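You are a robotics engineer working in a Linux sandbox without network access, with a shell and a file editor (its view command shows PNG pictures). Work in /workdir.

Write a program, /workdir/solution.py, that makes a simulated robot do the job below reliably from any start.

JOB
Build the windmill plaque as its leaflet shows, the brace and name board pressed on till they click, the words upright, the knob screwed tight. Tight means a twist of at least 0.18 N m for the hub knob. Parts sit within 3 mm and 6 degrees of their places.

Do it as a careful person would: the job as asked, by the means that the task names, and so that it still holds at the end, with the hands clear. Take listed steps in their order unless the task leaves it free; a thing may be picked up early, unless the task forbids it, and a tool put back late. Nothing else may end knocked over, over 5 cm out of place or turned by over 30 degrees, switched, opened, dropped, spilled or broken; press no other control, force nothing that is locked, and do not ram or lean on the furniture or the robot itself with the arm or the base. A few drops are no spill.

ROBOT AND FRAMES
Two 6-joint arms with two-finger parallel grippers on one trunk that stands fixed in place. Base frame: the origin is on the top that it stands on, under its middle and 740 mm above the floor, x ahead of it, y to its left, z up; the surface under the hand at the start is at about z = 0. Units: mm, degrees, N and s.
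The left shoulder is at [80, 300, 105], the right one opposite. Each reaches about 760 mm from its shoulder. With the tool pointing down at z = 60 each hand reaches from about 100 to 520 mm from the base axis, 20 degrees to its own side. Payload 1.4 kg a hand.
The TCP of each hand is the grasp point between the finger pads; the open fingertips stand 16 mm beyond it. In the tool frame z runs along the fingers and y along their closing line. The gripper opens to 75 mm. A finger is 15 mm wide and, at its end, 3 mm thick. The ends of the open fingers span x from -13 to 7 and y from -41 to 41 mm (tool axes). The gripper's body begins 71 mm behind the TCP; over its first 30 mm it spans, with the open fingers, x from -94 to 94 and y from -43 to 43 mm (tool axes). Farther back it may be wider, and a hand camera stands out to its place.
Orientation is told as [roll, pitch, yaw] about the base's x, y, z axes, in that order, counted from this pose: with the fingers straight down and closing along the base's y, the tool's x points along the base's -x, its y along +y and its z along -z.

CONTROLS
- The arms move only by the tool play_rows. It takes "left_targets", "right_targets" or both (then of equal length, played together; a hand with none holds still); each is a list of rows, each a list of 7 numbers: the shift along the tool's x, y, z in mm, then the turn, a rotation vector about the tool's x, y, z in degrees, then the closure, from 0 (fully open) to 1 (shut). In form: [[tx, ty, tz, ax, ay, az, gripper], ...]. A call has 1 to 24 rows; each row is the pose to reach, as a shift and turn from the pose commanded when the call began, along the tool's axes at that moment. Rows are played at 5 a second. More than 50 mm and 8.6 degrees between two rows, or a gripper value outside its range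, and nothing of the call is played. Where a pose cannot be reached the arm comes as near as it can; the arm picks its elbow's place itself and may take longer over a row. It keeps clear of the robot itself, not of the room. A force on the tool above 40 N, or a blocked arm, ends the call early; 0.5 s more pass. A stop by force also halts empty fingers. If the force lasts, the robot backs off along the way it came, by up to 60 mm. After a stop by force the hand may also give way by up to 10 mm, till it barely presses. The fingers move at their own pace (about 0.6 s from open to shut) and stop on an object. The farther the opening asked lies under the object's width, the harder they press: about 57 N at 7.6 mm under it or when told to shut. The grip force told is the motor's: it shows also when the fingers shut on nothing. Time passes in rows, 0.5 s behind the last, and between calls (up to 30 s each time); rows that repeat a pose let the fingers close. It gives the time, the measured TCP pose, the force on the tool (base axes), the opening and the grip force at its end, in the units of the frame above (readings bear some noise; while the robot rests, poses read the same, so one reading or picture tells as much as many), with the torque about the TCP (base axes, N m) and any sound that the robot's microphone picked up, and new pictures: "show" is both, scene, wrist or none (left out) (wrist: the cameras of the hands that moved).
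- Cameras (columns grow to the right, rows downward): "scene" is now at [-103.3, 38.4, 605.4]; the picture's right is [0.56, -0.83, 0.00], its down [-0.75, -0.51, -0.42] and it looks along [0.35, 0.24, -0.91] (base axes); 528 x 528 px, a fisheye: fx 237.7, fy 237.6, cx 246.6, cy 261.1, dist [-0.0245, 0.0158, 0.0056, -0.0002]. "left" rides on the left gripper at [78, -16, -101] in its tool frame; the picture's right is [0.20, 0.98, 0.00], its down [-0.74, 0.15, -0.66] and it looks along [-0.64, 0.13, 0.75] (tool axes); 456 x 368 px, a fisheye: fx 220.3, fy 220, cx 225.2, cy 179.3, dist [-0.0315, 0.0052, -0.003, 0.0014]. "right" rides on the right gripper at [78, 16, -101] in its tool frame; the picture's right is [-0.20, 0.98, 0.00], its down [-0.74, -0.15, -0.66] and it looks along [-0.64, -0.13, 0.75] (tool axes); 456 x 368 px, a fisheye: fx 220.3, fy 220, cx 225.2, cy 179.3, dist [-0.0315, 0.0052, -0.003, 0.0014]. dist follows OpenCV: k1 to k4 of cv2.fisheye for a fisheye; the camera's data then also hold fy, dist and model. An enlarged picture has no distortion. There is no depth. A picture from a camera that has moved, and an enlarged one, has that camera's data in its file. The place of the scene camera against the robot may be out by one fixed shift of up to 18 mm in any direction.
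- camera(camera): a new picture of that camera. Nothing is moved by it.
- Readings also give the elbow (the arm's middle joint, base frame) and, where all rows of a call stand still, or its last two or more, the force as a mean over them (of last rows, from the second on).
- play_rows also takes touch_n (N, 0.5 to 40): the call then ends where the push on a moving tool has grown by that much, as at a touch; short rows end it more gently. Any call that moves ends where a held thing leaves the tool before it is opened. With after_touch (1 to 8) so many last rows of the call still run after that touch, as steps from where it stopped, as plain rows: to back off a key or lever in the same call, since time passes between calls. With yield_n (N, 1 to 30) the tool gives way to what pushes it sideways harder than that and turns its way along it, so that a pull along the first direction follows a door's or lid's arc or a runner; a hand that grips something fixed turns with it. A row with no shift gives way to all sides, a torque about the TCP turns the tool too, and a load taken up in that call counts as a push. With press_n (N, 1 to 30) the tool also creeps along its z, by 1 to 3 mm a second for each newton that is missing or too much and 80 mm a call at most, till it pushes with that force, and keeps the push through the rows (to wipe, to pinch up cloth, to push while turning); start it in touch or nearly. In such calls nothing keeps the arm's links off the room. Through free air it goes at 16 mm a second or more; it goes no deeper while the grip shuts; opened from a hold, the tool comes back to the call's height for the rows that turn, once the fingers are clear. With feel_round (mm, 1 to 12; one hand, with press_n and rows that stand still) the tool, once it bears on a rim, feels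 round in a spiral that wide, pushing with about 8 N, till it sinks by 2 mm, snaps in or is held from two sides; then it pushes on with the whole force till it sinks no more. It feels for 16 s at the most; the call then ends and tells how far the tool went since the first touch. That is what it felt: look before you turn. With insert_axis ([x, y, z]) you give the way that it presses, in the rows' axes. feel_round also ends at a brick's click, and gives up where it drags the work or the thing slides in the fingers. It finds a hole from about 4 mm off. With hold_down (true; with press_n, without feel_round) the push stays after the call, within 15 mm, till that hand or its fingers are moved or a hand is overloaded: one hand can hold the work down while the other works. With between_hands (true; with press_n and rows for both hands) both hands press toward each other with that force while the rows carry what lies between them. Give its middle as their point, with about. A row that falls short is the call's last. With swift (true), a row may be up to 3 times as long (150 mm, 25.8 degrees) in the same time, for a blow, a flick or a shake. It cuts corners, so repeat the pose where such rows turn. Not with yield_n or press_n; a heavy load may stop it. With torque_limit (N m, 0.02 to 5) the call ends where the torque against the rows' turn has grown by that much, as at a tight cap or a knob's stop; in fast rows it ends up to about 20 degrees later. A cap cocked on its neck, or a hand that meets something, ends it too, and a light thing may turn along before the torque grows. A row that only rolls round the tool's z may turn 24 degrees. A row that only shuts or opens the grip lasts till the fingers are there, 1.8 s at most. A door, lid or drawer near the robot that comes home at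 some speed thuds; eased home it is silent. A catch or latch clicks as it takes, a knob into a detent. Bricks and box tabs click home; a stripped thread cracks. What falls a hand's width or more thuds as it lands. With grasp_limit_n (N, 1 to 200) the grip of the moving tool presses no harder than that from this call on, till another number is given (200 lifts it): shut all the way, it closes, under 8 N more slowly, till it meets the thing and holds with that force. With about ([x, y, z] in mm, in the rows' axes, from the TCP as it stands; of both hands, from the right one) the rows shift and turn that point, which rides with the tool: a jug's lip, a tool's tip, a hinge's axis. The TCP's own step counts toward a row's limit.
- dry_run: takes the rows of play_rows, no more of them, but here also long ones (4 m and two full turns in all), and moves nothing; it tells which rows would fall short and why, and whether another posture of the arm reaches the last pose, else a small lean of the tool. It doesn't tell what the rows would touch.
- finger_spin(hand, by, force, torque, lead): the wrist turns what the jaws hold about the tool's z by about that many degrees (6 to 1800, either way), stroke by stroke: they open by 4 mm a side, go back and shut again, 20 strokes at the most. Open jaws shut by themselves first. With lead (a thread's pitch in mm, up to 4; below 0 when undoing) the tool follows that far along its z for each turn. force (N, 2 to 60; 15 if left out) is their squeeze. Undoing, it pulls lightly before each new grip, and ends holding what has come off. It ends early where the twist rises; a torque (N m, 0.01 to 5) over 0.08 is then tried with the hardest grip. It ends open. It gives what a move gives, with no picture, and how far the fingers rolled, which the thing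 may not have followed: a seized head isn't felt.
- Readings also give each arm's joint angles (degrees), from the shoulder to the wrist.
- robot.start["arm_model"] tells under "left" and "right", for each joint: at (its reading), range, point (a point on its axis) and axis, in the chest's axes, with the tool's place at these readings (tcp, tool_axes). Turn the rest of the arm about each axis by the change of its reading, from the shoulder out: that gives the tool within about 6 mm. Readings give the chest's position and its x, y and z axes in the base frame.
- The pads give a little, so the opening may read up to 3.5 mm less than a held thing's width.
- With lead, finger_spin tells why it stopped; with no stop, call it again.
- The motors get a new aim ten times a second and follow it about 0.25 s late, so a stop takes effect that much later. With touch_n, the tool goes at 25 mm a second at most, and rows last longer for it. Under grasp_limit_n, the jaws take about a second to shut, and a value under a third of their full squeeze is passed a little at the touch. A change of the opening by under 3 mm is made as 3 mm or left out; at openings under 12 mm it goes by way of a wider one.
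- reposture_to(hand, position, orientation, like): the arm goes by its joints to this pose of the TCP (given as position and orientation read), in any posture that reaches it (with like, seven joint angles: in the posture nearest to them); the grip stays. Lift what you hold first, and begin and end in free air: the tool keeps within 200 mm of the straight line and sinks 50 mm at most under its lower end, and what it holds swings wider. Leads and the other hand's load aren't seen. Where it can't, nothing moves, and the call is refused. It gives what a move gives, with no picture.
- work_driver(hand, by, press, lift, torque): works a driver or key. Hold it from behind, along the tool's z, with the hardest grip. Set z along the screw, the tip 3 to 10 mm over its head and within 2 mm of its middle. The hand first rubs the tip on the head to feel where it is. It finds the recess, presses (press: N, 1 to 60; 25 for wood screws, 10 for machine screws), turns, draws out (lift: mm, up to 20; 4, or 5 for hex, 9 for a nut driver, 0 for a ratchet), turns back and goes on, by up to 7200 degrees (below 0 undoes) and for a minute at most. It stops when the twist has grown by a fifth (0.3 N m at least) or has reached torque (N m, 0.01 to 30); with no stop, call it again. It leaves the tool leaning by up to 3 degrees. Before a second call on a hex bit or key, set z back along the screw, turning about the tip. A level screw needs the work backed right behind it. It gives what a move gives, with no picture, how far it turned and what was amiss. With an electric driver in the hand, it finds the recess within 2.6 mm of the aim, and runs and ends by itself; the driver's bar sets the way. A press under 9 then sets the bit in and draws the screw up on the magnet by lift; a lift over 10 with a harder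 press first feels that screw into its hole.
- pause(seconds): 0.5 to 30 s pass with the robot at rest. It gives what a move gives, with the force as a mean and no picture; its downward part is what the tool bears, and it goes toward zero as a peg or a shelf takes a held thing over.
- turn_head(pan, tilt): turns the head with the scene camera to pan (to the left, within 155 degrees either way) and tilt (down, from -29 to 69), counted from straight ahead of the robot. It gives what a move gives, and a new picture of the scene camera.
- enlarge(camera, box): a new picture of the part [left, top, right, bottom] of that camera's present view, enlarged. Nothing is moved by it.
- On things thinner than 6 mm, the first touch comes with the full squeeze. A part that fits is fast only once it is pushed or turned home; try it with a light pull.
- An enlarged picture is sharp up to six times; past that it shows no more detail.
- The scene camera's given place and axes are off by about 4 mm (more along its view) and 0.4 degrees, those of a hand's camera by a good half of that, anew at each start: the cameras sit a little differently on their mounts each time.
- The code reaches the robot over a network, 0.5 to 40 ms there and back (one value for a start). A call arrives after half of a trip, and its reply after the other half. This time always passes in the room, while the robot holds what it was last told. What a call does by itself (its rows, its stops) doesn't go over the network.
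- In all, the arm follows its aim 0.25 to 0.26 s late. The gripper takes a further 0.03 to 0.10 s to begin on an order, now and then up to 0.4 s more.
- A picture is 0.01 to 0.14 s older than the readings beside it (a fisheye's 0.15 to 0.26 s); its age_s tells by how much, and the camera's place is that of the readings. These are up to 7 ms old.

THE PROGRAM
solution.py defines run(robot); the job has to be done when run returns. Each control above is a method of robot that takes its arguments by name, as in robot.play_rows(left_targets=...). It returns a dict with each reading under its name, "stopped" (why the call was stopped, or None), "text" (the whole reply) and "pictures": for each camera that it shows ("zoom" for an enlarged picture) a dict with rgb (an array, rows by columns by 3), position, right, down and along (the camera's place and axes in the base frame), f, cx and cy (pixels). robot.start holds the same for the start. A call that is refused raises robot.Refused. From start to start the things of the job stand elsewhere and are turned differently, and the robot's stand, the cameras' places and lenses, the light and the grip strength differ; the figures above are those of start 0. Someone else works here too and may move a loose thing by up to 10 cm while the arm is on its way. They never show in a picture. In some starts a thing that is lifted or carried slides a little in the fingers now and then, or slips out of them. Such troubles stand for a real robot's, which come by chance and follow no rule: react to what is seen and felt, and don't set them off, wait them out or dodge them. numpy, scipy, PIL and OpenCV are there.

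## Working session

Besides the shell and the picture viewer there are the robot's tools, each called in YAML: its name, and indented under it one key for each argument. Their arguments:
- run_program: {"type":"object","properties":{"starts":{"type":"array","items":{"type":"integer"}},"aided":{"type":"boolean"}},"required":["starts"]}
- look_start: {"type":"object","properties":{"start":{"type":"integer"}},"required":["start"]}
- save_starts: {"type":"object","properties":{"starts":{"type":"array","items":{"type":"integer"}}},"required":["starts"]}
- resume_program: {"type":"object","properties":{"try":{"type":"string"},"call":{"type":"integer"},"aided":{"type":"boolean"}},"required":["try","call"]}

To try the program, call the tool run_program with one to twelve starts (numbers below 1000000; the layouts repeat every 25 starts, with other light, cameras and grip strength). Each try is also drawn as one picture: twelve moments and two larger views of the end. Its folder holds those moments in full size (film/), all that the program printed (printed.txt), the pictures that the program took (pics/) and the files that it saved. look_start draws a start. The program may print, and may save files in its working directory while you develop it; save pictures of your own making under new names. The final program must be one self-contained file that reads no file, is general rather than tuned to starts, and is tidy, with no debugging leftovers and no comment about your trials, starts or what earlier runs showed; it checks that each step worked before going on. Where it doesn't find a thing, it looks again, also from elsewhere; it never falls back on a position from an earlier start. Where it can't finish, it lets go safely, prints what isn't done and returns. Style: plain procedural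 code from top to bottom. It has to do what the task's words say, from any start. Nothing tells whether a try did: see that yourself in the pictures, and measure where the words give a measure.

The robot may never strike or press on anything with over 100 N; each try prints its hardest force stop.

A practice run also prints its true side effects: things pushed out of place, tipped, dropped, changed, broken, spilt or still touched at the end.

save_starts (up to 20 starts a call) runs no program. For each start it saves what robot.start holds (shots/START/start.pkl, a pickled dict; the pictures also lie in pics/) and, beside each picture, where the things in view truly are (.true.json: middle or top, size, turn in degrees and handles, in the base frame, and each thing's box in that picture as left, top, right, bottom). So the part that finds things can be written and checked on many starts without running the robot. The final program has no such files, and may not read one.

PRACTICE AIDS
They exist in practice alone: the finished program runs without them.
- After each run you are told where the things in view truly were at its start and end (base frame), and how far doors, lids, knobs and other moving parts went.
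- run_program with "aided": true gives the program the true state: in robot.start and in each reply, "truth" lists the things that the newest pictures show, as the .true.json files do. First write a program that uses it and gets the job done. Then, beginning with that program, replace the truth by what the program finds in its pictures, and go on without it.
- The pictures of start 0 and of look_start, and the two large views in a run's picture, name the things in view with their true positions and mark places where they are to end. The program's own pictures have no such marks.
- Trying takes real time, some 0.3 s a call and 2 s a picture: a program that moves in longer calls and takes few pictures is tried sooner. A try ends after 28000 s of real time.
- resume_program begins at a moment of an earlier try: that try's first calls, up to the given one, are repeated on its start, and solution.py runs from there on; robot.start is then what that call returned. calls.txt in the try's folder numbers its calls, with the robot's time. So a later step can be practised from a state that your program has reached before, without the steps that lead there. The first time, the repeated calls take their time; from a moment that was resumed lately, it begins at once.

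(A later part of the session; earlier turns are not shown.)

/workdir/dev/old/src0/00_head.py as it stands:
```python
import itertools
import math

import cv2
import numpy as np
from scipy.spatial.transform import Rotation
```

```bash
cd /workdir/dev/src; cat 00_head.py 05_dbg.py 10_pose.py 20_solids.py 25_kit.py
```

```text
"""Builds the windmill plaque: legs, brace, name board, wheel, red sails, silver sails, cover, knob.

The arms' readings are off by centimetres, so the mat and the plaque serve as landmarks: in every picture the
outlines of solid models are fitted to the edges seen, which places the camera, the parts and what the hand holds.
Lengths are in mm and angles in degrees.
"""
import itertools
import math

import cv2
import numpy as np
from scipy.linalg import block_diag
from scipy.ndimage import gaussian_filter1d, maximum_filter1d
from scipy.spatial.distance import cdist
from scipy.spatial.transform import Rotation
from scipy.special import expit


class Trouble(Exception):
    """A step that did not work and has to be tried anew."""


import pickle, copy, os, time, gzip, glob
DBG = {"n": 0, "calls": 0, "file": None, "on": os.path.basename(os.getcwd()) != "dev", "t": time.time(), "truth": {}, "last": (None, 2)}
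np.set_printoptions(suppress=True, precision=2, linewidth=200)


def note(*a):
    text = " ".join("%.2f" % x if isinstance(x, float) else str(x) for x in a)
    if DBG["on"]:
        DBG["file"] = DBG["file"] or open("log.txt", "w")
        print("[%d]" % DBG["calls"], text, file=DBG["file"], flush=True)
    elif DBG.get("say"):
        print(text)


def packed(x):
    if isinstance(x, dict):
        if "paints" in x:
            return {k: v for k, v in x.items() if k not in ("paints", "rgb")}
        if "planes" in x:
            for k, v in BODY.items():
                if v is x: return "BODY:" + k
        return {k: packed(v) for k, v in x.items() if k not in ("robot", "pictures", "truth")}
    return type(x)(packed(v) for v in x) if isinstance(x, (list, tuple)) else x


def unpacked(x, folder=None):
    if isinstance(x, str) and x.startswith("BODY:"): return BODY[x[5:]]
    if isinstance(x, dict):
        if "png" in x or "src" in x:
            q = {k: v for k, v in x.items() if k != "png"}
            if "src" in x: q["src"] = (x["src"][0] or folder, x["src"][1])
            q["rgb"] = (cv2.imdecode(x["png"], 1) if "png" in x else cv2.imread(sorted(glob.glob(q["src"][0] + "/pics/*.png"), key=lambda f: int(os.path.basename(f).split("_")[0]))[q["src"][1]])[..., ::-1]).astype(np.float32)
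            q["paints"] = paints(q["rgb"], np.array(x.get("gains", np.ones(3))))
            return q
        return {k: unpacked(v, folder) for k, v in x.items()}
    return type(x)(unpacked(v, folder) for v in x) if isinstance(x, (list, tuple)) else x


def raw_kept(f):
    data = open(f, "rb").read()
    return pickle.loads(gzip.decompress(data) if data[:2] == b"\x1f\x8b" else data)


def kept(f):
    a, t = raw_kept(f)
    return unpacked(a, os.path.dirname(os.path.dirname(f))), t


def keep(name, *args):
    if DBG["on"]:
        os.makedirs("keep", exist_ok=True)
        DBG["n"] += 1
        open("keep/%04d_%04d_%s.pkl" % (DBG["calls"], DBG["n"], name), "wb").write(gzip.compress(pickle.dumps((packed(args), DBG["truth"])), 1))


def thaw(robot, run, call, name):
    a, _ = kept(sorted(glob.glob("/workdir/runs/%s/keep/%04d_*_%s.pkl" % (run, call, name)))[0])
    a[0]["robot"] = robot
    DBG["calls"], DBG["last"] = call, (None, len(robot.start.get("pictures") or ()) - 1)
    return a


def record(control, arguments, reply):
    DBG["calls"] += 1
    if time.time() - DBG["t"] > 3000: raise RuntimeError("wall clock")
    DBG["last"] = (None, DBG["last"][1] + len(reply.get("pictures") or ()))
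    if "truth" in reply and reply.get("pictures"): DBG["truth"] = reply["truth"]
    if DBG["on"]:
        with open("replies.pkl", "ab") as f:
            pickle.dump((DBG["calls"], control, arguments, {k: v for k, v in reply.items() if k != "pictures"}), f)


# ---------------------------------------------------------------- poses (4 x 4 matrices)

UP = np.array([0.0, 0.0, 1.0])


def shift(x=0.0, y=0.0, z=0.0):
    pose = np.eye(4)
    pose[:3, 3] = x, y, z
    return pose


def turn(x=0.0, y=0.0, z=0.0):
    """The pose of a rotation vector."""
    pose = np.eye(4)
    pose[:3, :3] = cv2.Rodrigues(np.radians([x, y, z], dtype=float))[0]
    return pose


def inv(pose):
    out = np.eye(4)
    out[:3, :3] = pose[:3, :3].T
    out[:3, 3] = -pose[:3, :3].T @ pose[:3, 3]
    return out


def carry(pose, points):
    return np.asarray(points, float) @ pose[:3, :3].T + pose[:3, 3]


def nudged(pose, step):
    """The pose shifted by step[:3] and turned about its own origin by step[3:], in outer axes."""
    out = pose.copy()
    out[:3, :3] = turn(*step[3:])[:3, :3] @ pose[:3, :3]
    out[:3, 3] += step[:3]
    return out


def gap(start, end):
    """The step that nudges start onto end."""
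    spin = Rotation.from_matrix(end[:3, :3] @ start[:3, :3].T).as_rotvec(degrees=True)
    return np.r_[end[:3, 3] - start[:3, 3], spin]


def heading(pose):
    return math.degrees(math.atan2(pose[1, 0], pose[0, 0]))


def lean(pose):
    return math.degrees(math.acos(np.clip(pose[2, 2], -1.0, 1.0)))


def unit(vectors):
    return vectors / (np.linalg.norm(vectors, axis=-1, keepdims=True) + 1e-12)


def spread(*deviations):
    """The covariance of a nudge with these standard deviations."""
    return np.diag(np.square(deviations, dtype=float))


def spread_about(pivot, covariance, pose):
    """The covariance of a nudge of the pose, from that of a nudge about the pivot and in its axes."""
    slopes = block_diag(pivot[:3, :3], pivot[:3, :3])
    slopes[:3, 3:] = np.radians(np.cross(pivot[:3, :3].T, pose[:3, 3] - pivot[:3, 3]).T)
    return slopes @ covariance @ slopes.T


# ---------------------------------------------------------------- solids

def rectangle(x0, x1, y0, y1):
    return np.array([[x0, y0], [x1, y0], [x1, y1], [x0, y1]], float)


def circle(radius, x=0.0, y=0.0, sides=32):
    angles = np.arange(sides) * 2 * np.pi / sides
    return np.c_[x + radius * np.cos(angles), y + radius * np.sin(angles)]


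def at_height(outline, z):
    return np.c_[outline, np.full(len(outline), float(z))]


def loft(rings, paint, pose=np.eye(4)):
    """A convex solid through rings of corners, listed from the bottom up and anticlockwise.

    Each of its edges holds its two ends and the normals of the two faces that meet there.
    """
    rings = carry(pose, np.array(rings))
    ahead = np.roll(rings, -1, axis=1)
    sides = unit(np.cross(ahead[1:] - rings[:-1], rings[1:] - ahead[:-1]))
    ends = unit(np.cross(rings, ahead).sum(axis=1))
    count = rings.shape[1]
    layers = np.concatenate([np.tile(-ends[0], (1, count, 1)), sides, np.tile(ends[-1], (1, count, 1))])
    edges = [np.stack([rings, ahead, layers[:-1], layers[1:]], axis=2),
             np.stack([rings[:-1], rings[1:], sides, np.roll(sides, 1, axis=1)], axis=2)]
    normals = np.vstack([sides.reshape(-1, 3), -ends[0], ends[-1]])
    anchors = np.vstack([rings[:-1].reshape(-1, 3), rings[0, 0], rings[-1, 0]])
    return {"edges": np.vstack([edge.reshape(-1, 4, 3) for edge in edges]), "paint": paint,
            "planes": np.c_[normals, (normals * anchors).sum(axis=1)], "corners": rings.reshape(-1, 3)}


def prism(outline, z0, z1, paint, pose=np.eye(4)):
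    return loft([at_height(outline, z0), at_height(outline, z1)], paint, pose)


def lathe(profile, paint, x=0.0, y=0.0, sides=32):
    return loft([at_height(circle(radius, x, y, sides), z) for radius, z in profile], paint)


def rod(start, end, radius):
    way = unit(np.subtract(end, start))
    pose = shift(*start)
    pose[:3, :3] = Rotation.align_vectors([way], [UP])[0].as_matrix()
    return prism(circle(radius, sides=8), -0.8 * radius, math.dist(start, end) + 0.8 * radius, "black", pose)


def drawn(outline, z, paint):
    """A line on a top face: it shows where that face does, and hides nothing."""
    points = at_height(outline, z)
    normals = np.tile(UP, (len(points) - 1, 1))
    return {"edges": np.stack([points[:-1], points[1:], normals, normals], axis=1), "paint": paint}


def pierced(outer, inner, z0, z1, paint, hole_paint):
    """The pieces of a prism with a hole: the edges of both walls, and the sectors that hide what lies behind."""
    wall = prism(inner, z0, z1, paint)["edges"][:2 * len(inner)]
    wall[:, 2:, :2] *= -1
    pieces = [{"edges": prism(outer, z0, z1, paint)["edges"], "paint": paint}, {"edges": wall, "paint": hole_paint}]
    share = len(outer) // len(inner)
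    for i in range(len(inner)):
        arc = np.roll(outer, -share * i, axis=0)[:share + 1]
        sector = prism(np.vstack([inner[i], arc, inner[(i + 1) % len(inner)]]), z0, z1, paint)
        pieces.append({**sector, "edges": sector["edges"][:0]})
    return pieces


def shape(pieces):
    edges = np.vstack([piece["edges"] for piece in pieces])
    fold = (edges[:, 2] * edges[:, 3]).sum(axis=1)
    solids = [piece for piece in pieces if "planes" in piece]
    most = max(len(solid["planes"]) for solid in solids)
    centres = np.array([solid["corners"].mean(axis=0) for solid in solids])
    return {"edges": edges,
            "paint": np.repeat([piece["paint"] for piece in pieces], [len(piece["edges"]) for piece in pieces]),
            "sharp": (fold < 0.5) | (fold > 0.99999),
            "planes": np.array([np.resize(solid["planes"], (most, 4)) for solid in solids]),
            "corners": [solid["corners"] for solid in solids],
            "centres": centres,
            "radii": np.array([np.linalg.norm(solid["corners"] - centre, axis=1).max()
                               for solid, centre in zip(solids, centres)])}


def hidden(body, pose, eye, points, margin=0.0):
    """Which points the body, grown by the margin, hides from the eye."""
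    back = inv(pose)
    eye, points = carry(back, eye), carry(back, points)
    ways, centres = points - eye, body["centres"] - eye
    lengths = (ways ** 2).sum(axis=1, keepdims=True)
    reach = ways @ centres.T
    share = np.clip(reach / lengths, 0.0, 1.0)
    miss = (centres ** 2).sum(axis=1) - share * (2 * reach - share * lengths)
    rows, solids = np.nonzero(miss < (body["radii"] + 2 * margin) ** 2)
    planes = body["planes"][solids]
    near = (body["planes"] @ np.r_[eye, -1.0] - margin)[solids]
    far = np.einsum("nkj,nj->nk", planes[..., :3], points[rows]) - planes[..., 3] - margin
    with np.errstate(divide="ignore", invalid="ignore"):
        crossing = near / (near - far)
    enter = np.where(near > 0, np.where(far > 0, 1.0, crossing), 0.0).max(axis=1)
    leave = np.where(far > 0, crossing, 1.0).min(axis=1)
    out = np.zeros(len(points), bool)
    out[rows[enter < leave]] = True
    return out


def skin(body, spacing=7.0):
    """Points spread over the edges of a body."""
    shares = np.linspace(0, 1, 24)[:, None, None]
    points = (body["edges"][:, 0] * (1 - shares) + body["edges"][:, 1] * shares).reshape(-1, 3)
    points = points[np.argsort(points[:, 2], kind="stable")]
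    return points[np.unique(np.floor(points / spacing), axis=0, return_index=True)[1]]


def distance(points, body, pose, most=30.0):
    """How near the points come to a body, if nearer than the most that matters."""
    points = carry(inv(pose), points)
    rows, solids = np.nonzero(cdist(points, body["centres"]) < body["radii"] + most)
    planes = body["planes"][solids]
    return (np.einsum("nkj,nj->nk", planes[..., :3], points[rows]) - planes[..., 3]).max(axis=1).min(initial=most)


# ---------------------------------------------------------------- the kit

MAT_TOP = 9.0
MAT_HALF = np.array([170.0, 430.0])
PLAQUE_TOP = 25.0
PLAQUE_HALF = np.array([150.0, 115.0])
UPPER_PEG, LOWER_PEG = np.array([-78.0, 34.0]), np.array([-126.0, 47.0])
PEG_TOP = 20.0
HUB_X, HUB_TOP, SCREW_TOP = 40.0, 30.0, 70.0
BAR_HEIGHT = 12.0
LEG_HOLES = (-60.4, -10.67)
WHEEL_DISC, BOSS_TOP = 5.0, 16.0
SAIL_RADIUS = 59.7
# The words on the name board, over 105 by 14 mm.
WORDS = ["########..###....#######..####...###......###....###..###.###.###.###.",
         ".###..##..###....###..##...###..####......##......##..###...#..##...#.",
         ".###.#....####...###.###...####.####......##......##..###.##...##.....",
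         ".#####...##.##...######....####.####......###.....##..######...#####..",
         ".###.#...######..###.##....#.#######......###....###..###......##.....",
         ".###....##...##..###.###...#.###.###......###..#####..###......##...##",
         "####...###..#########.###.###.##.###.....############.####....########"]


def mat_body():
    pieces = [prism(rectangle(-MAT_HALF[0], MAT_HALF[0], -MAT_HALF[1], MAT_HALF[1]), -0.05, 0.0, "green")]
    pieces += [drawn([[x, -405], [x, 405]], 0.0, "grid") for x in range(-160, 161, 40)]
    pieces += [drawn([[-158, y], [158, y]], 0.0, "grid") for y in range(-390, 411, 40)]
    return shape(pieces)


def leaflet_body():
    return shape([prism(rectangle(0, 4, -212, 212), 0.0, 303.0, "white", turn(y=29.4))])


def fittings():
    """The pegs, the hub, its square post and its screw."""
    pieces = [lathe([(3, 0.1), (3, PEG_TOP - 1.3), (1.7, PEG_TOP)], "wood", x, side * y, 12)
              for x, y in (UPPER_PEG, LOWER_PEG) for side in (1, -1)]
    pieces.append(lathe([(20, 0.1), (20, HUB_TOP - 1), (19, HUB_TOP)], "black", HUB_X))
    pieces.append(loft([at_height(rectangle(HUB_X - half, HUB_X + half, -half, half), z)
                        for half, z in ((7, HUB_TOP + 0.1), (7, 43.8), (5, 45.8))], "wood"))
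    pieces.append(lathe([(3, 45.9), (3, SCREW_TOP - 1.2), (1.8, SCREW_TOP)], "steel", HUB_X, sides=12))
    return pieces


def plaque_body():
    """The origin is the middle of its face; x points from the pegs to the hub."""
    grooves = [drawn([[-148, y], [148, y]], 0.0, "groove") for y in (-57.72, 0.0, 57.72)]
    return shape([prism(rectangle(-150, 150, -115, 115), -14.0, 0.0, "white"), *grooves, *fittings()])


def bar_body(length, width, paint, holes=()):
    pieces = [prism(rectangle(-length / 2, length / 2, -width / 2, width / 2), 0.0, BAR_HEIGHT, paint)]
    return shape(pieces + [drawn(circle(3.6, x, sides=16)[np.r_[:16, 0]], BAR_HEIGHT, "hole") for x in holes])


def wheel_body():
    pieces = pierced(circle(82, sides=48), circle(74.6, sides=24), 0.0, WHEEL_DISC, "black", "black")
    square, eighth = circle(7.35 * math.sqrt(2), sides=4), turn(z=45)[:2, :2]
    pieces += pierced(circle(28) @ eighth.T, square @ eighth.T, 0.0, WHEEL_DISC, "black", "hole")
    pieces[-5]["edges"] = pieces[-5]["edges"][:4]
    pieces += pierced(circle(13.5) @ eighth.T, square @ eighth.T, WHEEL_DISC, BOSS_TOP, "black", "hole")
    pieces[-5]["edges"] = pieces[-5]["edges"][4:]
    arc = np.radians(np.linspace(11.8, 33.2, 4))
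    wedge = np.vstack([[13.5, 5.6], 27.4 * np.c_[np.cos(arc), np.sin(arc)]])
    for angle in range(0, 360, 45):
        pieces.append(prism(rectangle(26, 76, -2.95, 2.95), 0.15, WHEEL_DISC - 0.1, "black", turn(z=angle)))
        pieces.append(prism(wedge, WHEEL_DISC + 0.1, 15.5, "black", turn(z=angle)))
        x, y, _ = carry(turn(z=angle), [22, 0, 0])
        pieces.append(lathe([(2, WHEEL_DISC + 0.1), (2, 11.8), (0.4, 13.4)], "wood", x, y, 8))
    return shape(pieces)


def sail_body(paint):
    """The origin is under its middle; x points from the stem to the blade."""
    corner = np.radians(np.linspace(0, 109, 5))
    half = np.vstack([np.c_[41 + 4 * np.cos(corner), 22.3 + 4 * np.sin(corner)], [-1.0, 12.0]])
    blade = prism(np.vstack([half, half[::-1] * [1, -1]]), -0.75, 0.75, paint, shift(z=12.9) @ turn(x=12))
    return shape([prism(rectangle(-45, 31, -5, 5), 0.0, BAR_HEIGHT, paint), blade])


def cover_body():
    rim = circle(3.75, sides=16)[np.r_[:16, 0]]
    return shape([lathe([(28, 0), (28, 9.3), (26.5, 10.5)], "white", sides=48), drawn(rim, 10.5, "hole")])


def knob_body():
    foot = lathe([(10, 0), (10, 4)], "black")
    return shape([foot, lathe([(11.2, 4), (14, 8.8), (14, 19.4), (13, 22.2), (6.4, 29)], "black")])


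# For each kind: its solid, its colour, and the turn after which its outline repeats.
KINDS = {"mat": (mat_body(), "green", 180), "plaque": (plaque_body(), "white", 180),
         "leaflet": (leaflet_body(), "white", 360),
         "leg": (bar_body(150, 14, "black", LEG_HOLES), "black", 180),
         "brace": (bar_body(90, 14, "black"), "black", 180),
         "name board": (bar_body(130, 28, "red"), "red", 180),
         "wheel": (wheel_body(), "black", 45),
         "red sail": (sail_body("red"), "red", 360), "silver sail": (sail_body("white"), "white", 360),
         "cover": (cover_body(), "white", 1), "knob": (knob_body(), "black", 1)}
BODY, PAINT, PERIOD = ({kind: entry[i] for kind, entry in KINDS.items()} for i in range(3))
PARTS = list(KINDS)[3:]
SKIN = {kind: skin(BODY[kind]) for kind in PARTS}
FITTINGS = shape(fittings())
MAT_RIM = {**BODY["mat"], "sharp": BODY["mat"]["paint"] != "grid"}
```

```bash
cd /workdir/dev/src; cat 30_cam.py 35_fit.py 40_arm.py
```

```text
# ---------------------------------------------------------------- pictures

def picture(data, gains):
    """A picture with its lens and its colours; gains are that camera's last white balance, kept up to date."""
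    pose = shift(*data["position"])
    pose[:3, :3] = Rotation.from_matrix(np.column_stack([data["right"], data["down"], data["along"]])).as_matrix()
    rgb = np.ascontiguousarray(data["rgb"], np.float32)
    return {"rgb": rgb, "pose": pose, "paints": paints(rgb, gains),
            "src": DBG["last"], "gains": gains.copy(),  # dbg
            "focal": np.array([data["f"], data.get("fy", data["f"])], float),
            "centre": np.array([data["cx"], data["cy"]], float),
            "dist": np.array(data["dist"], float) if data.get("model") == "fisheye" else None}


def paints(rgb, gains):
    """How green, red, black and white each pixel is, after a white balance on the mat."""
    smooth = cv2.GaussianBlur(rgb, (0, 0), 0.7)
    red, green, blue = np.moveaxis(smooth, 2, 0)
    mat = (green > 1.17 * red) & (green > 1.05 * blue) & (green > 45)
    if mat.mean() > 0.03:
        gains[:] = np.array([81.0, 115.0, 90.0]) / np.median(smooth[mat], axis=0)
    red, green, blue = np.moveaxis(np.log(smooth * gains + 8), 2, 0)
    light = np.maximum(red, green)
    greenish = expit((green - red - 0.16) / 0.03) * expit((green - blue - 0.07) / 0.04)
    reddish = expit((red - green - 0.45) / 0.06)
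    plain = (1 - greenish) * (1 - reddish)
    cool = expit((blue - red + 0.14) / 0.025)
    bright = expit((light - math.log(100)) / 0.07)
    return {"green": greenish, "red": reddish * expit((blue - green + 0.3) / 0.04),
            "black": plain * (1 - bright) * expit((blue - red + 0.25) / 0.05),
            "white": np.maximum(plain * bright * cool, expit((smooth.min(axis=2) - 243) / 2))}


def bend(dist, angle):
    square = angle * angle
    return angle * (1 + square * (dist[0] + square * (dist[1] + square * (dist[2] + square * dist[3]))))


def project(pic, points):
    local = carry(inv(pic["pose"]), points)
    if pic["dist"] is None:
        scale = 1 / np.maximum(local[..., 2], 1e-3)
    else:
        radius = np.hypot(local[..., 0], local[..., 1]) + 1e-9
        scale = bend(pic["dist"], np.minimum(np.arctan2(radius, local[..., 2]), 1.5)) / radius
    return pic["centre"] + pic["focal"] * local[..., :2] * scale[..., None]


def in_view(pic, pixels, border=2.0):
    height, width = pic["rgb"].shape[:2]
    inside = ((pixels >= border) & (pixels <= np.array([width, height]) - 1 - border)).all(axis=-1)
    if pic["dist"] is not None:
        inside &= np.linalg.norm((pixels - pic["centre"]) / pic["focal"], axis=-1) < 0.97
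    return inside


def sample(image, pixels):
    """The image at an array of rows of pixels."""
    if not pixels.size:
        return np.zeros(pixels.shape[:2] + image.shape[2:])
    return cv2.remap(np.asarray(image, np.float32), np.asarray(pixels, np.float32), None, cv2.INTER_LINEAR,
                     borderMode=cv2.BORDER_REPLICATE)


def unseen(pic, points, blockers):
    """Which points lie outside the picture or behind one of the blockers (body, pose, margin)."""
    out = ~in_view(pic, project(pic, points))
    for body, pose, margin in blockers:
        out[~out] = hidden(body, pose, pic["pose"][:3, 3], points[~out], margin)
    return out


def outline(pic, body, pose, blockers=(), spacing=5.0):
    """Points along those edges of a body that the picture shows, with their outward normals in the picture."""
    eye = pic["pose"][:3, 3]
    edges = body["edges"]
    facing = np.einsum("nkj,nj->nk", edges[:, 2:], unit(carry(inv(pose), eye) - edges[:, 0]))
    rim = (facing[:, 0] > 0) != (facing[:, 1] > 0)
    shown = np.flatnonzero(rim | ((facing.min(axis=1) > 0.1) & body["sharp"]))
    ends = unit(carry(pose, edges[shown, :2]) - eye)
    span = np.arccos(np.clip((ends[:, 0] * ends[:, 1]).sum(axis=1), -1, 1)) * pic["focal"][0] / spacing
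    counts = np.diff(np.r_[0, np.floor(np.cumsum(span) + 0.5)]).astype(int)
    edge = np.repeat(shown, counts)
    share = (np.arange(len(edge)) - np.repeat(np.cumsum(counts) - counts, counts) + 0.5) / np.repeat(counts, counts)
    way = (edges[edge, 1] - edges[edge, 0]) @ pose[:3, :3].T
    points = carry(pose, edges[edge, 0]) + way * share[:, None]
    outward = unit(edges[edge, 2] + edges[edge, 3]) @ pose[:3, :3].T
    keep = ~unseen(pic, points + 0.1 * outward, [*blockers, (body, pose, 0.0)])
    edge, way, points, outward = edge[keep], unit(way[keep]), points[keep], outward[keep]
    pixels = project(pic, points)
    across = unit(np.cross(way, points - eye))
    across *= np.where((across * outward).sum(axis=1) < 0, -1.0, 1.0)[:, None]
    tangent = unit(project(pic, points + 0.1 * way) - pixels)
    normal = np.c_[-tangent[:, 1], tangent[:, 0]]
    scale = ((project(pic, points + 0.1 * across) - pixels) * normal).sum(axis=1) / 0.1
    return {"points": points, "pixels": pixels, "normal": normal * np.sign(scale)[:, None],
            "across": across * np.abs(scale)[:, None], "paint": body["paint"][edge],
            "edge": edge, "share": share[keep],  # dbg
            "rim": rim[edge] & ~hidden(body, pose, eye, eye + 3 * (points + 0.5 * across - eye))}


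def leverage(edge, pose):
    """How many pixels each point of an outline moves outward for each component of a nudge of that pose."""
    return np.c_[edge["across"], np.radians(np.cross(edge["points"] - pose[:3, 3], edge["across"]))]


def crossings(edge, reach):
    """Rows of pixels across an outline, from inside to outside."""
    return edge["pixels"][:, None] + np.arange(-reach - 4, reach + 5)[:, None] * edge["normal"][:, None]


def contrast(pic, edge, reach):
    """How strong an edge, or the thin line that is drawn there, shows at each step across an outline."""
    rows = crossings(edge, reach)
    along = 1.5 * edge["normal"][:, None, ::-1] * [-1, 1]
    colours = sum(sample(pic["rgb"], rows + side * along) for side in (-1, 0, 1)) / 3
    grey = colours.mean(axis=2)
    step = np.sqrt((gaussian_filter1d(colours, 1.0, axis=1, order=1) ** 2).mean(axis=2))
    hollow = gaussian_filter1d(grey, 1.5, axis=1, order=2)
    paint = edge["paint"][:, None]
    strength = np.select([paint == "groove", paint == "grid"], [3 * hollow, -6 * hollow], step)
    strength *= 10 / np.sqrt(gaussian_filter1d(grey, 3.0, axis=1) + 10) * in_view(pic, rows, 1.0)
    return np.maximum(strength, 0)[:, 4:-4]


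def likeness(pic, edge, reach):
    """How well each step across an outline passes for it, from 0 to 1: its colour has to end there."""
    rows = crossings(edge, reach)
    lines = np.isin(edge["paint"], ("grid", "groove"))
    out = np.minimum(contrast(pic, edge, reach) / 6, 1.0) * np.where(lines, 0.6, 0.2)[:, None]
    for paint, image in pic["paints"].items():
        chosen = edge["rim"] & (edge["paint"] == paint)
        values = sample(image, rows[chosen])
        fall = (values[:, 2:-6] - values[:, 6:-2]) * in_view(pic, rows[chosen, 4:-4], 3.0)
        out[chosen] = np.maximum(out[chosen], fall)
    return out


def nearest_edges(pic, edge, reach):
    """How far out from each point of an outline the picture's edge lies, and how strong it is."""
    strength = contrast(pic, edge, reach)
    before, here, after = strength[:, :-2], strength[:, 1:-1], strength[:, 2:]
    steps = np.arange(1 - reach, reach)
    peaks = here * (here >= before) * (here > after)
    best = np.arange(len(peaks)), np.argmax(np.minimum(peaks, 12 + 0.2 * peaks) * np.exp(-2 * (steps / reach) ** 2), 1)
    fine = 0.5 * (before[best] - after[best]) / np.minimum(before[best] - 2 * here[best] + after[best], -1e-6)
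    return steps[best[1]] + np.clip(fine, -0.5, 0.5), peaks[best]


# ---------------------------------------------------------------- fitting solids to pictures
#
# A thing has a kind, a body, a pose and the covariance ("spread") of that pose. A shot has its pictures, all from
# one camera pose, the spread of that pose, and the blockers that hide things in it.

def thing(kind, pose, covariance, body=None):
    return {"kind": kind, "body": body or BODY[kind], "pose": pose, "spread": covariance}


def aim(shot, pose):
    for holder in (shot, *shot["pics"]):
        holder["pose"] = pose


def edges_of(shot, pic, item, others):
    spacing = {"mat": 8.0, "plaque": 5.0}.get(item["kind"], 3.0) * (1.0 if pic["dist"] is not None else 1.5)
    blockers = [(other["body"], other["pose"], 0.3) for other in others
                if other is not item and other["kind"] != "mat"]
    return outline(pic, item["body"], item["pose"], shot["blockers"] + blockers, spacing)


def best_nudge(outlines, pose, covariance):
    """The likeliest nudge of a pose that lays outlines (picture, edge) on their pictures, by rounds of draws."""
    root = np.linalg.cholesky(covariance)
    slopes = np.vstack([leverage(edge, pose) for _, edge in outlines]) @ root
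    if len(slopes) < 10:
        return np.zeros(6)
    reach = int(np.clip(3.5 * np.percentile(np.linalg.norm(slopes, axis=1), 90), 5, 70))
    fits = np.vstack([likeness(pic, edge, reach) for pic, edge in outlines])
    dice = np.random.default_rng(0)
    best, mean, scatter = np.zeros(6), np.zeros(6), 1.7 * np.eye(6)
    for blur in (0.12, 0.08, 0.05, 0.03, 0.0):
        width = max(0.7, blur * reach)
        table = np.pad(gaussian_filter1d(maximum_filter1d(fits, int(width) | 1), width), ((0, 0), (1, 1)))
        table /= math.sqrt(width)
        draws = np.vstack([best, dice.multivariate_normal(mean, scatter, 100 * min(reach, 25))])
        steps = np.clip(np.rint(draws @ slopes.T).astype(int) + reach + 1, 0, 2 * reach + 2)
        scores = table[np.arange(len(table)), steps].sum(axis=1)
        elite = draws[np.argsort(0.012 * (draws ** 2).sum(axis=1) - np.log(scores + 1e-6))[:30]]
        best, mean, scatter = elite[0], elite.mean(axis=0), 1.5 * np.cov(elite.T) + 1e-3 * np.eye(6)
    return root @ best


def fit(shot, items, others=(), rough=(), reaches=(6, 4, 3, 3)):
    """Moves the camera and the items till their outlines lie on the pictures' edges.

    The rough ones (the shot itself, or items) are first sought over their whole spread. The others only hide.
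    Each item gets its "seen" count of outline points and their "match" from 0 to 1.
    """
    movers, everything = [shot, *items], [*items, *others]
    starts = [mover.get("prior", mover["pose"]) for mover in movers]
    prior = block_diag(*[np.linalg.inv(mover["spread"]) for mover in movers])
    steps = np.array([gap(start, mover["pose"]) for start, mover in zip(starts, movers)])

    def move():
        aim(shot, nudged(starts[0], steps[0]))
        for item, start, step in zip(items, starts[1:], steps[1:]):
            item["pose"] = nudged(start, step)

    for mover in rough:
        index = [mover is each for each in movers].index(True)
        group = [mover] if index else items
        outlines = [(pic, edges_of(shot, pic, item, everything)) for pic in shot["pics"] for item in group]
        steps[index] += best_nudge(outlines, mover["pose"], mover["spread"]) * (1 if index else -1)
        move()
    for reach in reaches:
        normal, pull = prior.copy(), -prior @ steps.ravel()
        for index, item in enumerate(items, 1):
            found = []
            for pic in shot["pics"]:
                edge = edges_of(shot, pic, item, everything)
                offsets, strength = nearest_edges(pic, edge, reach)
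                scale = np.linalg.norm(edge["across"], axis=1)
                slack = np.hypot(0.55, 0.1 * scale) * max(1.0, reach / 3.6)
                weights = 0.15 * np.clip((strength - 1.5) / 6, 0, 1) / (slack ** 2 + offsets ** 2)
                slopes = np.zeros((len(offsets), len(movers), 6))
                slopes[:, 0], slopes[:, index] = -leverage(edge, shot["pose"]), leverage(edge, item["pose"])
                slopes = slopes.reshape(len(offsets), steps.size)
                # A whole outline may show a little too wide or too narrow; that says nothing about its distance.
                bulge = edge["rim"] * np.hypot(0.15, 0.12 * scale)
                common = weights * bulge / math.sqrt(1 + weights @ bulge ** 2)
                weighted = slopes * weights[:, None] - np.outer(common, common @ slopes)
                normal += weighted.T @ slopes
                pull += weighted.T @ offsets
                telling = edge["rim"] | np.isin(edge["paint"], ("grid", "groove"))
                found.append((np.exp(-0.5 * (offsets / np.hypot(0.9, 0.2 * scale)) ** 2) * (strength > 2))[telling])
            found = np.concatenate(found)
            item["seen"], item["match"] = len(found), found.sum() / max(len(found), 1)
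        steps += np.linalg.solve(normal, pull).reshape(-1, 6)
        move()
    covariance = np.linalg.inv(normal)
    for index, mover in enumerate(movers):
        mover.pop("prior", None)
        mover["spread"] = covariance[6 * index:6 * index + 6, 6 * index:6 * index + 6]


def sharpness(pic, points):
    """The picture's pixels per mm on level ground at these points."""
    ways = pic["pose"][:3, 3] - points
    return pic["focal"][0] * ways[..., 2] / (ways ** 2).sum(axis=-1)


def top_view(pic, low, high, z, cell, blockers):
    """A level grid of points (rows along x), their pixels, and which of them the picture shows well."""
    x, y = np.meshgrid(np.arange(low[0], high[0], cell), np.arange(low[1], high[1], cell), indexing="ij")
    points = np.dstack([x, y, np.full(x.shape, float(z))])
    known = ~unseen(pic, points.reshape(-1, 3), blockers).reshape(x.shape)
    return points, project(pic, points), known & (sharpness(pic, points) > (0.27 if cell < 4 else 0.1))


def shadow(body, pose, eye, low, size, z, cell):
    """How much of each cell of a level grid a body covers, as seen from the eye."""
    mask = np.zeros(3 * np.array(size), np.uint8)
    for corners in body["corners"]:
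        corners = carry(pose, corners)
        corners = eye + (corners - eye) * ((z - eye[2]) / np.minimum(corners[:, 2:] - eye[2], -20.0))
        hull = cv2.convexHull(np.rint(48 * (corners[:, 1::-1] - low[1::-1]) / cell + 16).astype(np.int32))
        cv2.fillConvexPoly(mask, hull, 255, shift=4)
    return cv2.resize(mask, None, fx=1 / 3, fy=1 / 3, interpolation=cv2.INTER_AREA).astype(np.float32) / 255


def grown(image, radius):
    width = 2 * round(radius) + 1
    return cv2.dilate(image.astype(np.float32), cv2.getStructuringElement(cv2.MORPH_ELLIPSE, (width, width)))


def search(pic, kind, poses, radius, blockers, cell=1.5):
    """Slides the poses within the radius to where the kind's colour fills its outline best, and ends around it.

    Gives the best one's score (1 for a perfect fit in full view), its share in view, its area and the pose.
    """
    body, eye = BODY[kind], pic["pose"][:3, 3]
    middle = carry(poses[0], body["centres"][0] * UP)
    half = np.linalg.norm(np.vstack(body["corners"]), axis=1).max() + 25
    slack = round(radius / cell)
    low = middle[:2] - half - slack * cell
    _, pixels, known = top_view(pic, low, 2 * middle[:2] - low, middle[2], cell, blockers)
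    paint = sample(pic["paints"][PAINT[kind]], pixels)
    if kind == "mat":
        paint += sample(sum(pic["paints"].values()) - pic["paints"]["green"], pixels) / 2
    elif PAINT[kind] == "red":
        paint = -grown(-grown(paint, 5 / cell), 5 / cell)
    known = known.astype(np.float32)
    paint = cv2.GaussianBlur(paint * known, (0, 0), 1.0)
    size = tuple(np.array(known.shape) - 2 * slack)
    results = []
    for pose in poses:
        inside = shadow(body, pose, eye, low + slack * cell, size, middle[2], cell)
        around = grown(inside, 5) - grown(inside, 2)
        inside = cv2.GaussianBlur(inside, (0, 0), 1.0)
        area = (inside ** 2).sum()
        scores = (cv2.matchTemplate(paint, 2 * inside - 0.7 * around, cv2.TM_CCORR)
                  - cv2.matchTemplate(known, inside ** 2, cv2.TM_CCORR))
        row, column = np.unravel_index(scores.argmax(), scores.shape)
        shown = (known[row:row + size[0], column:column + size[1]] * inside ** 2).sum()
        results.append((scores[row, column] / area, shown / area, area * cell ** 2,
                        shift((row - slack) * cell, (column - slack) * cell) @ pose))
    return max(results, key=lambda result: result[0])


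# ---------------------------------------------------------------- the arms' geometry

HANDS = ("left", "right")
SIDE = {"left": 1.0, "right": -1.0}
OTHER = {"left": "right", "right": "left"}
DOWN = np.diag([-1.0, 1.0, -1.0, 1.0])
# With the upper arm upright and the tool down: a point on each joint's axis, the axis, and the tool.
JOINT_POINTS = np.array([[60, 0, 64], [80, 0, 105], [80, 0, 369], [325, 0, 429], [325, 0, 355], [325, 0, 320]], float)
JOINT_AXES = np.array([[0, 0, -1], [0, 1, 0], [0, 1, 0], [0, 1, 0], [1, 0, 0], [0, 0, 1]], float)
JOINT_ZERO = np.array([0, 0, 90, 90, 90, 0], float)
JOINT_LOW = np.array([-148, -88, 2, -88, 2, -118], float)
JOINT_HIGH = np.array([173, 118, 175, 88, 178, 118], float)
TOOL_ZERO = shift(281.0, 0.0, 188.7) @ DOWN


def chain(hand, joints):
    """The joints' points and axes, and the tool's pose, at these joint angles."""
    mirror = np.array([SIDE[hand], 1.0, SIDE[hand]])
    pose = shift(0.0, 300.0 * SIDE[hand], 0.0)
    points, axes = [], []
    for point, axis, angle in zip(JOINT_POINTS, JOINT_AXES * mirror, joints - JOINT_ZERO):
        points.append(carry(pose, point))
        axes.append(pose[:3, :3] @ axis)
        pose = pose @ shift(*point) @ turn(*(axis * angle)) @ shift(*-point)
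    return np.array(points), np.array(axes), pose @ TOOL_ZERO


def joints_for(hand, tool):
    """The elbow-up joint angles for a tool pose, or None where it is too far away."""
    side = SIDE[hand]
    wrist = carry(tool, [-44.0, 0.0, -166.3]) - [60.0, 300.0 * side, 105.0]
    swing = math.atan2(wrist[1], wrist[0])
    local = turn(z=-math.degrees(swing))[:3, :3] @ tool[:3, :3] @ DOWN[:3, :3]
    pitch = math.atan2(local[0, 2], local[2, 2])
    sway = -math.asin(np.clip(local[1, 2], -1, 1))
    roll = math.atan2(local[1, 0], local[1, 1])
    out = math.hypot(wrist[0], wrist[1]) - 20.0 + 74.0 * math.sin(pitch)
    rise = wrist[2] + 74.0 * math.cos(pitch)
    upper, fore, crook = 264.0, math.hypot(245.0, 60.0), math.atan2(60.0, 245.0)
    span = math.hypot(out, rise)
    if not 40.0 < span < upper + fore:
        return None
    shoulder = math.atan2(out, rise) - math.acos((upper ** 2 + span ** 2 - fore ** 2) / (2 * upper * span))
    elbow = math.acos((span ** 2 - upper ** 2 - fore ** 2) / (2 * upper * fore)) + crook - math.pi / 2
    return JOINT_ZERO + np.degrees([-side * swing, shoulder, elbow, pitch - shoulder - elbow, side * sway, side * roll])


# An arm's error: six joint offsets, the shift and the tilt of its base, and a nudge that holds only near one pose.
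ERROR_SIZES = np.array([2.2] * 6 + [12.0, 12.0, 1.5, 0.15, 0.15] + [1.2] * 3 + [0.3] * 3)
LOCAL = slice(11, 17)


def base_error(error):
    return shift(*error[6:9]) @ turn(*error[9:11])


def tool_at(arm, joints, error=None):
    """Where the tool truly is at these joint readings."""
    error = arm["error"] if error is None else error
    return nudged(base_error(error) @ chain(arm["hand"], joints + error[:6])[2], error[LOCAL])


def readings_for(arm, tool):
    """The joint readings at which the tool truly has this pose, or None."""
    error = arm["error"]
    joints = joints_for(arm["hand"], inv(base_error(error)) @ nudged(tool, -error[LOCAL]))
    return None if joints is None else joints - error[:6]


def told_tool(reading, hand):
    pose = shift(*reading[hand + "_position"])
    pose[:3, :3] = Rotation.from_euler("xyz", reading[hand + "_orientation"], degrees=True).as_matrix()
    return pose @ DOWN


def joints_now(cell, hand):
    joints = joints_for(hand, told_tool(cell["reading"], hand))
    return np.delete(np.array(cell["reading"][hand + "_joint angles"], float), 2) if joints is None else joints


def tool_now(cell, hand):
    return tool_at(cell["arms"][hand], joints_now(cell, hand))


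def width_now(cell, hand):
    return cell["reading"][hand + "_width"]


# A finger's cross sections in the tool's axes: z, the span in x, and the thickness.
FINGER = [(-52.0, -51.7, 5.6, 23.9), (-13.0, -29.2, 5.3, 7.7), (16.0, -8.3, 4.5, 2.9)]
FINGERTIP = np.array([-1.9, 0.0, 16.0])
FULL_OPENING = 75.0


def finger_pieces(width, sections):
    pieces = []
    for side in (1, -1):
        rings = [at_height(rectangle(x0, x1, *sorted([side * (width / 2 + 0.36), side * (width / 2 + thickness)])), z)
                 for z, x0, x1, thickness in sections]
        pieces += [loft(pair, "black") for pair in zip(rings, rings[1:])]
    return pieces


def fingers_body(width):
    """The fingers, with only those edges that show as their outline."""
    pieces = finger_pieces(width, FINGER)
    for piece in pieces:
        piece["edges"] = piece["edges"][piece["edges"][:, :2, 2].max(axis=1) > FINGER[0][0]]
    body = shape(pieces)
    body["sharp"][:] = False
    return body


def gripper_body(width):
    return shape([*finger_pieces(width, [(-75.0, -60.0, 8.0, 26.0), *FINGER]),
                  prism(rectangle(-95, 20, -50, 50), -200.0, -64.0, "black")])


def gripper_points(width):
    """Points all over the lower side of the hand, in the tool's axes."""
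    z = np.array([16, 11, 5, -3, -13, -26, -39, -52.0])
    x0, x1, thickness = (np.interp(z, *np.array(FINGER).T[[0, i]]) for i in (1, 2, 3))
    fingers = [np.c_[x0 + share * (x1 - x0), side * (width / 2 + outer * thickness), z]
               for share in (0, 0.25, 0.5, 0.75, 1) for side in (1, -1) for outer in (0, 1)]
    body = itertools.product(np.linspace(-94, 94, 9), (-43, -15, 15, 43), (-71, -120))
    return np.vstack([*fingers, list(body), at_height(circle(50, -44, sides=8), -200)])


def stand_pieces():
    """The arms' feet and the pole of the scene camera."""
    pieces = [lathe([(44, 0), (44, 55)], "black", 8, sides=12), rod([8, 0, 50], [-120, 0, 500], 24)]
    for y in (300, -300):
        pieces += [prism(rectangle(25, 95, y - 100, y + 100), 0.0, 8.0, "black"),
                   lathe([(48, 0), (48, 140)], "black", 62, y, 12)]
    return pieces


def arm_pieces(cell, hand, joints):
    arm = cell["arms"][hand]
    points, _, tool = chain(hand, joints + arm["error"][:6])
    points, tool = carry(base_error(arm["error"]), points), base_error(arm["error"]) @ tool
    crook = points[2] + 60 * unit(np.cross(points[3] - points[2], np.cross(UP, points[3] - points[0])))
    return [rod(points[1], points[2], 45), rod(points[2], crook, 50), rod(crook, points[3], 45),
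            rod(points[3], points[4], 45), rod(points[4], carry(tool, [-44, 0, -100]), 45),
            prism(rectangle(-95, 100, -62, 62), -125.0, -50.0, "black", tool),
            *[prism(rectangle(-45, 6, y - 15, y + 15), -50.0, 16.0, "black", tool)
              for y in np.array([1, -1]) * (width_now(cell, hand) / 2 + 10)]]
```

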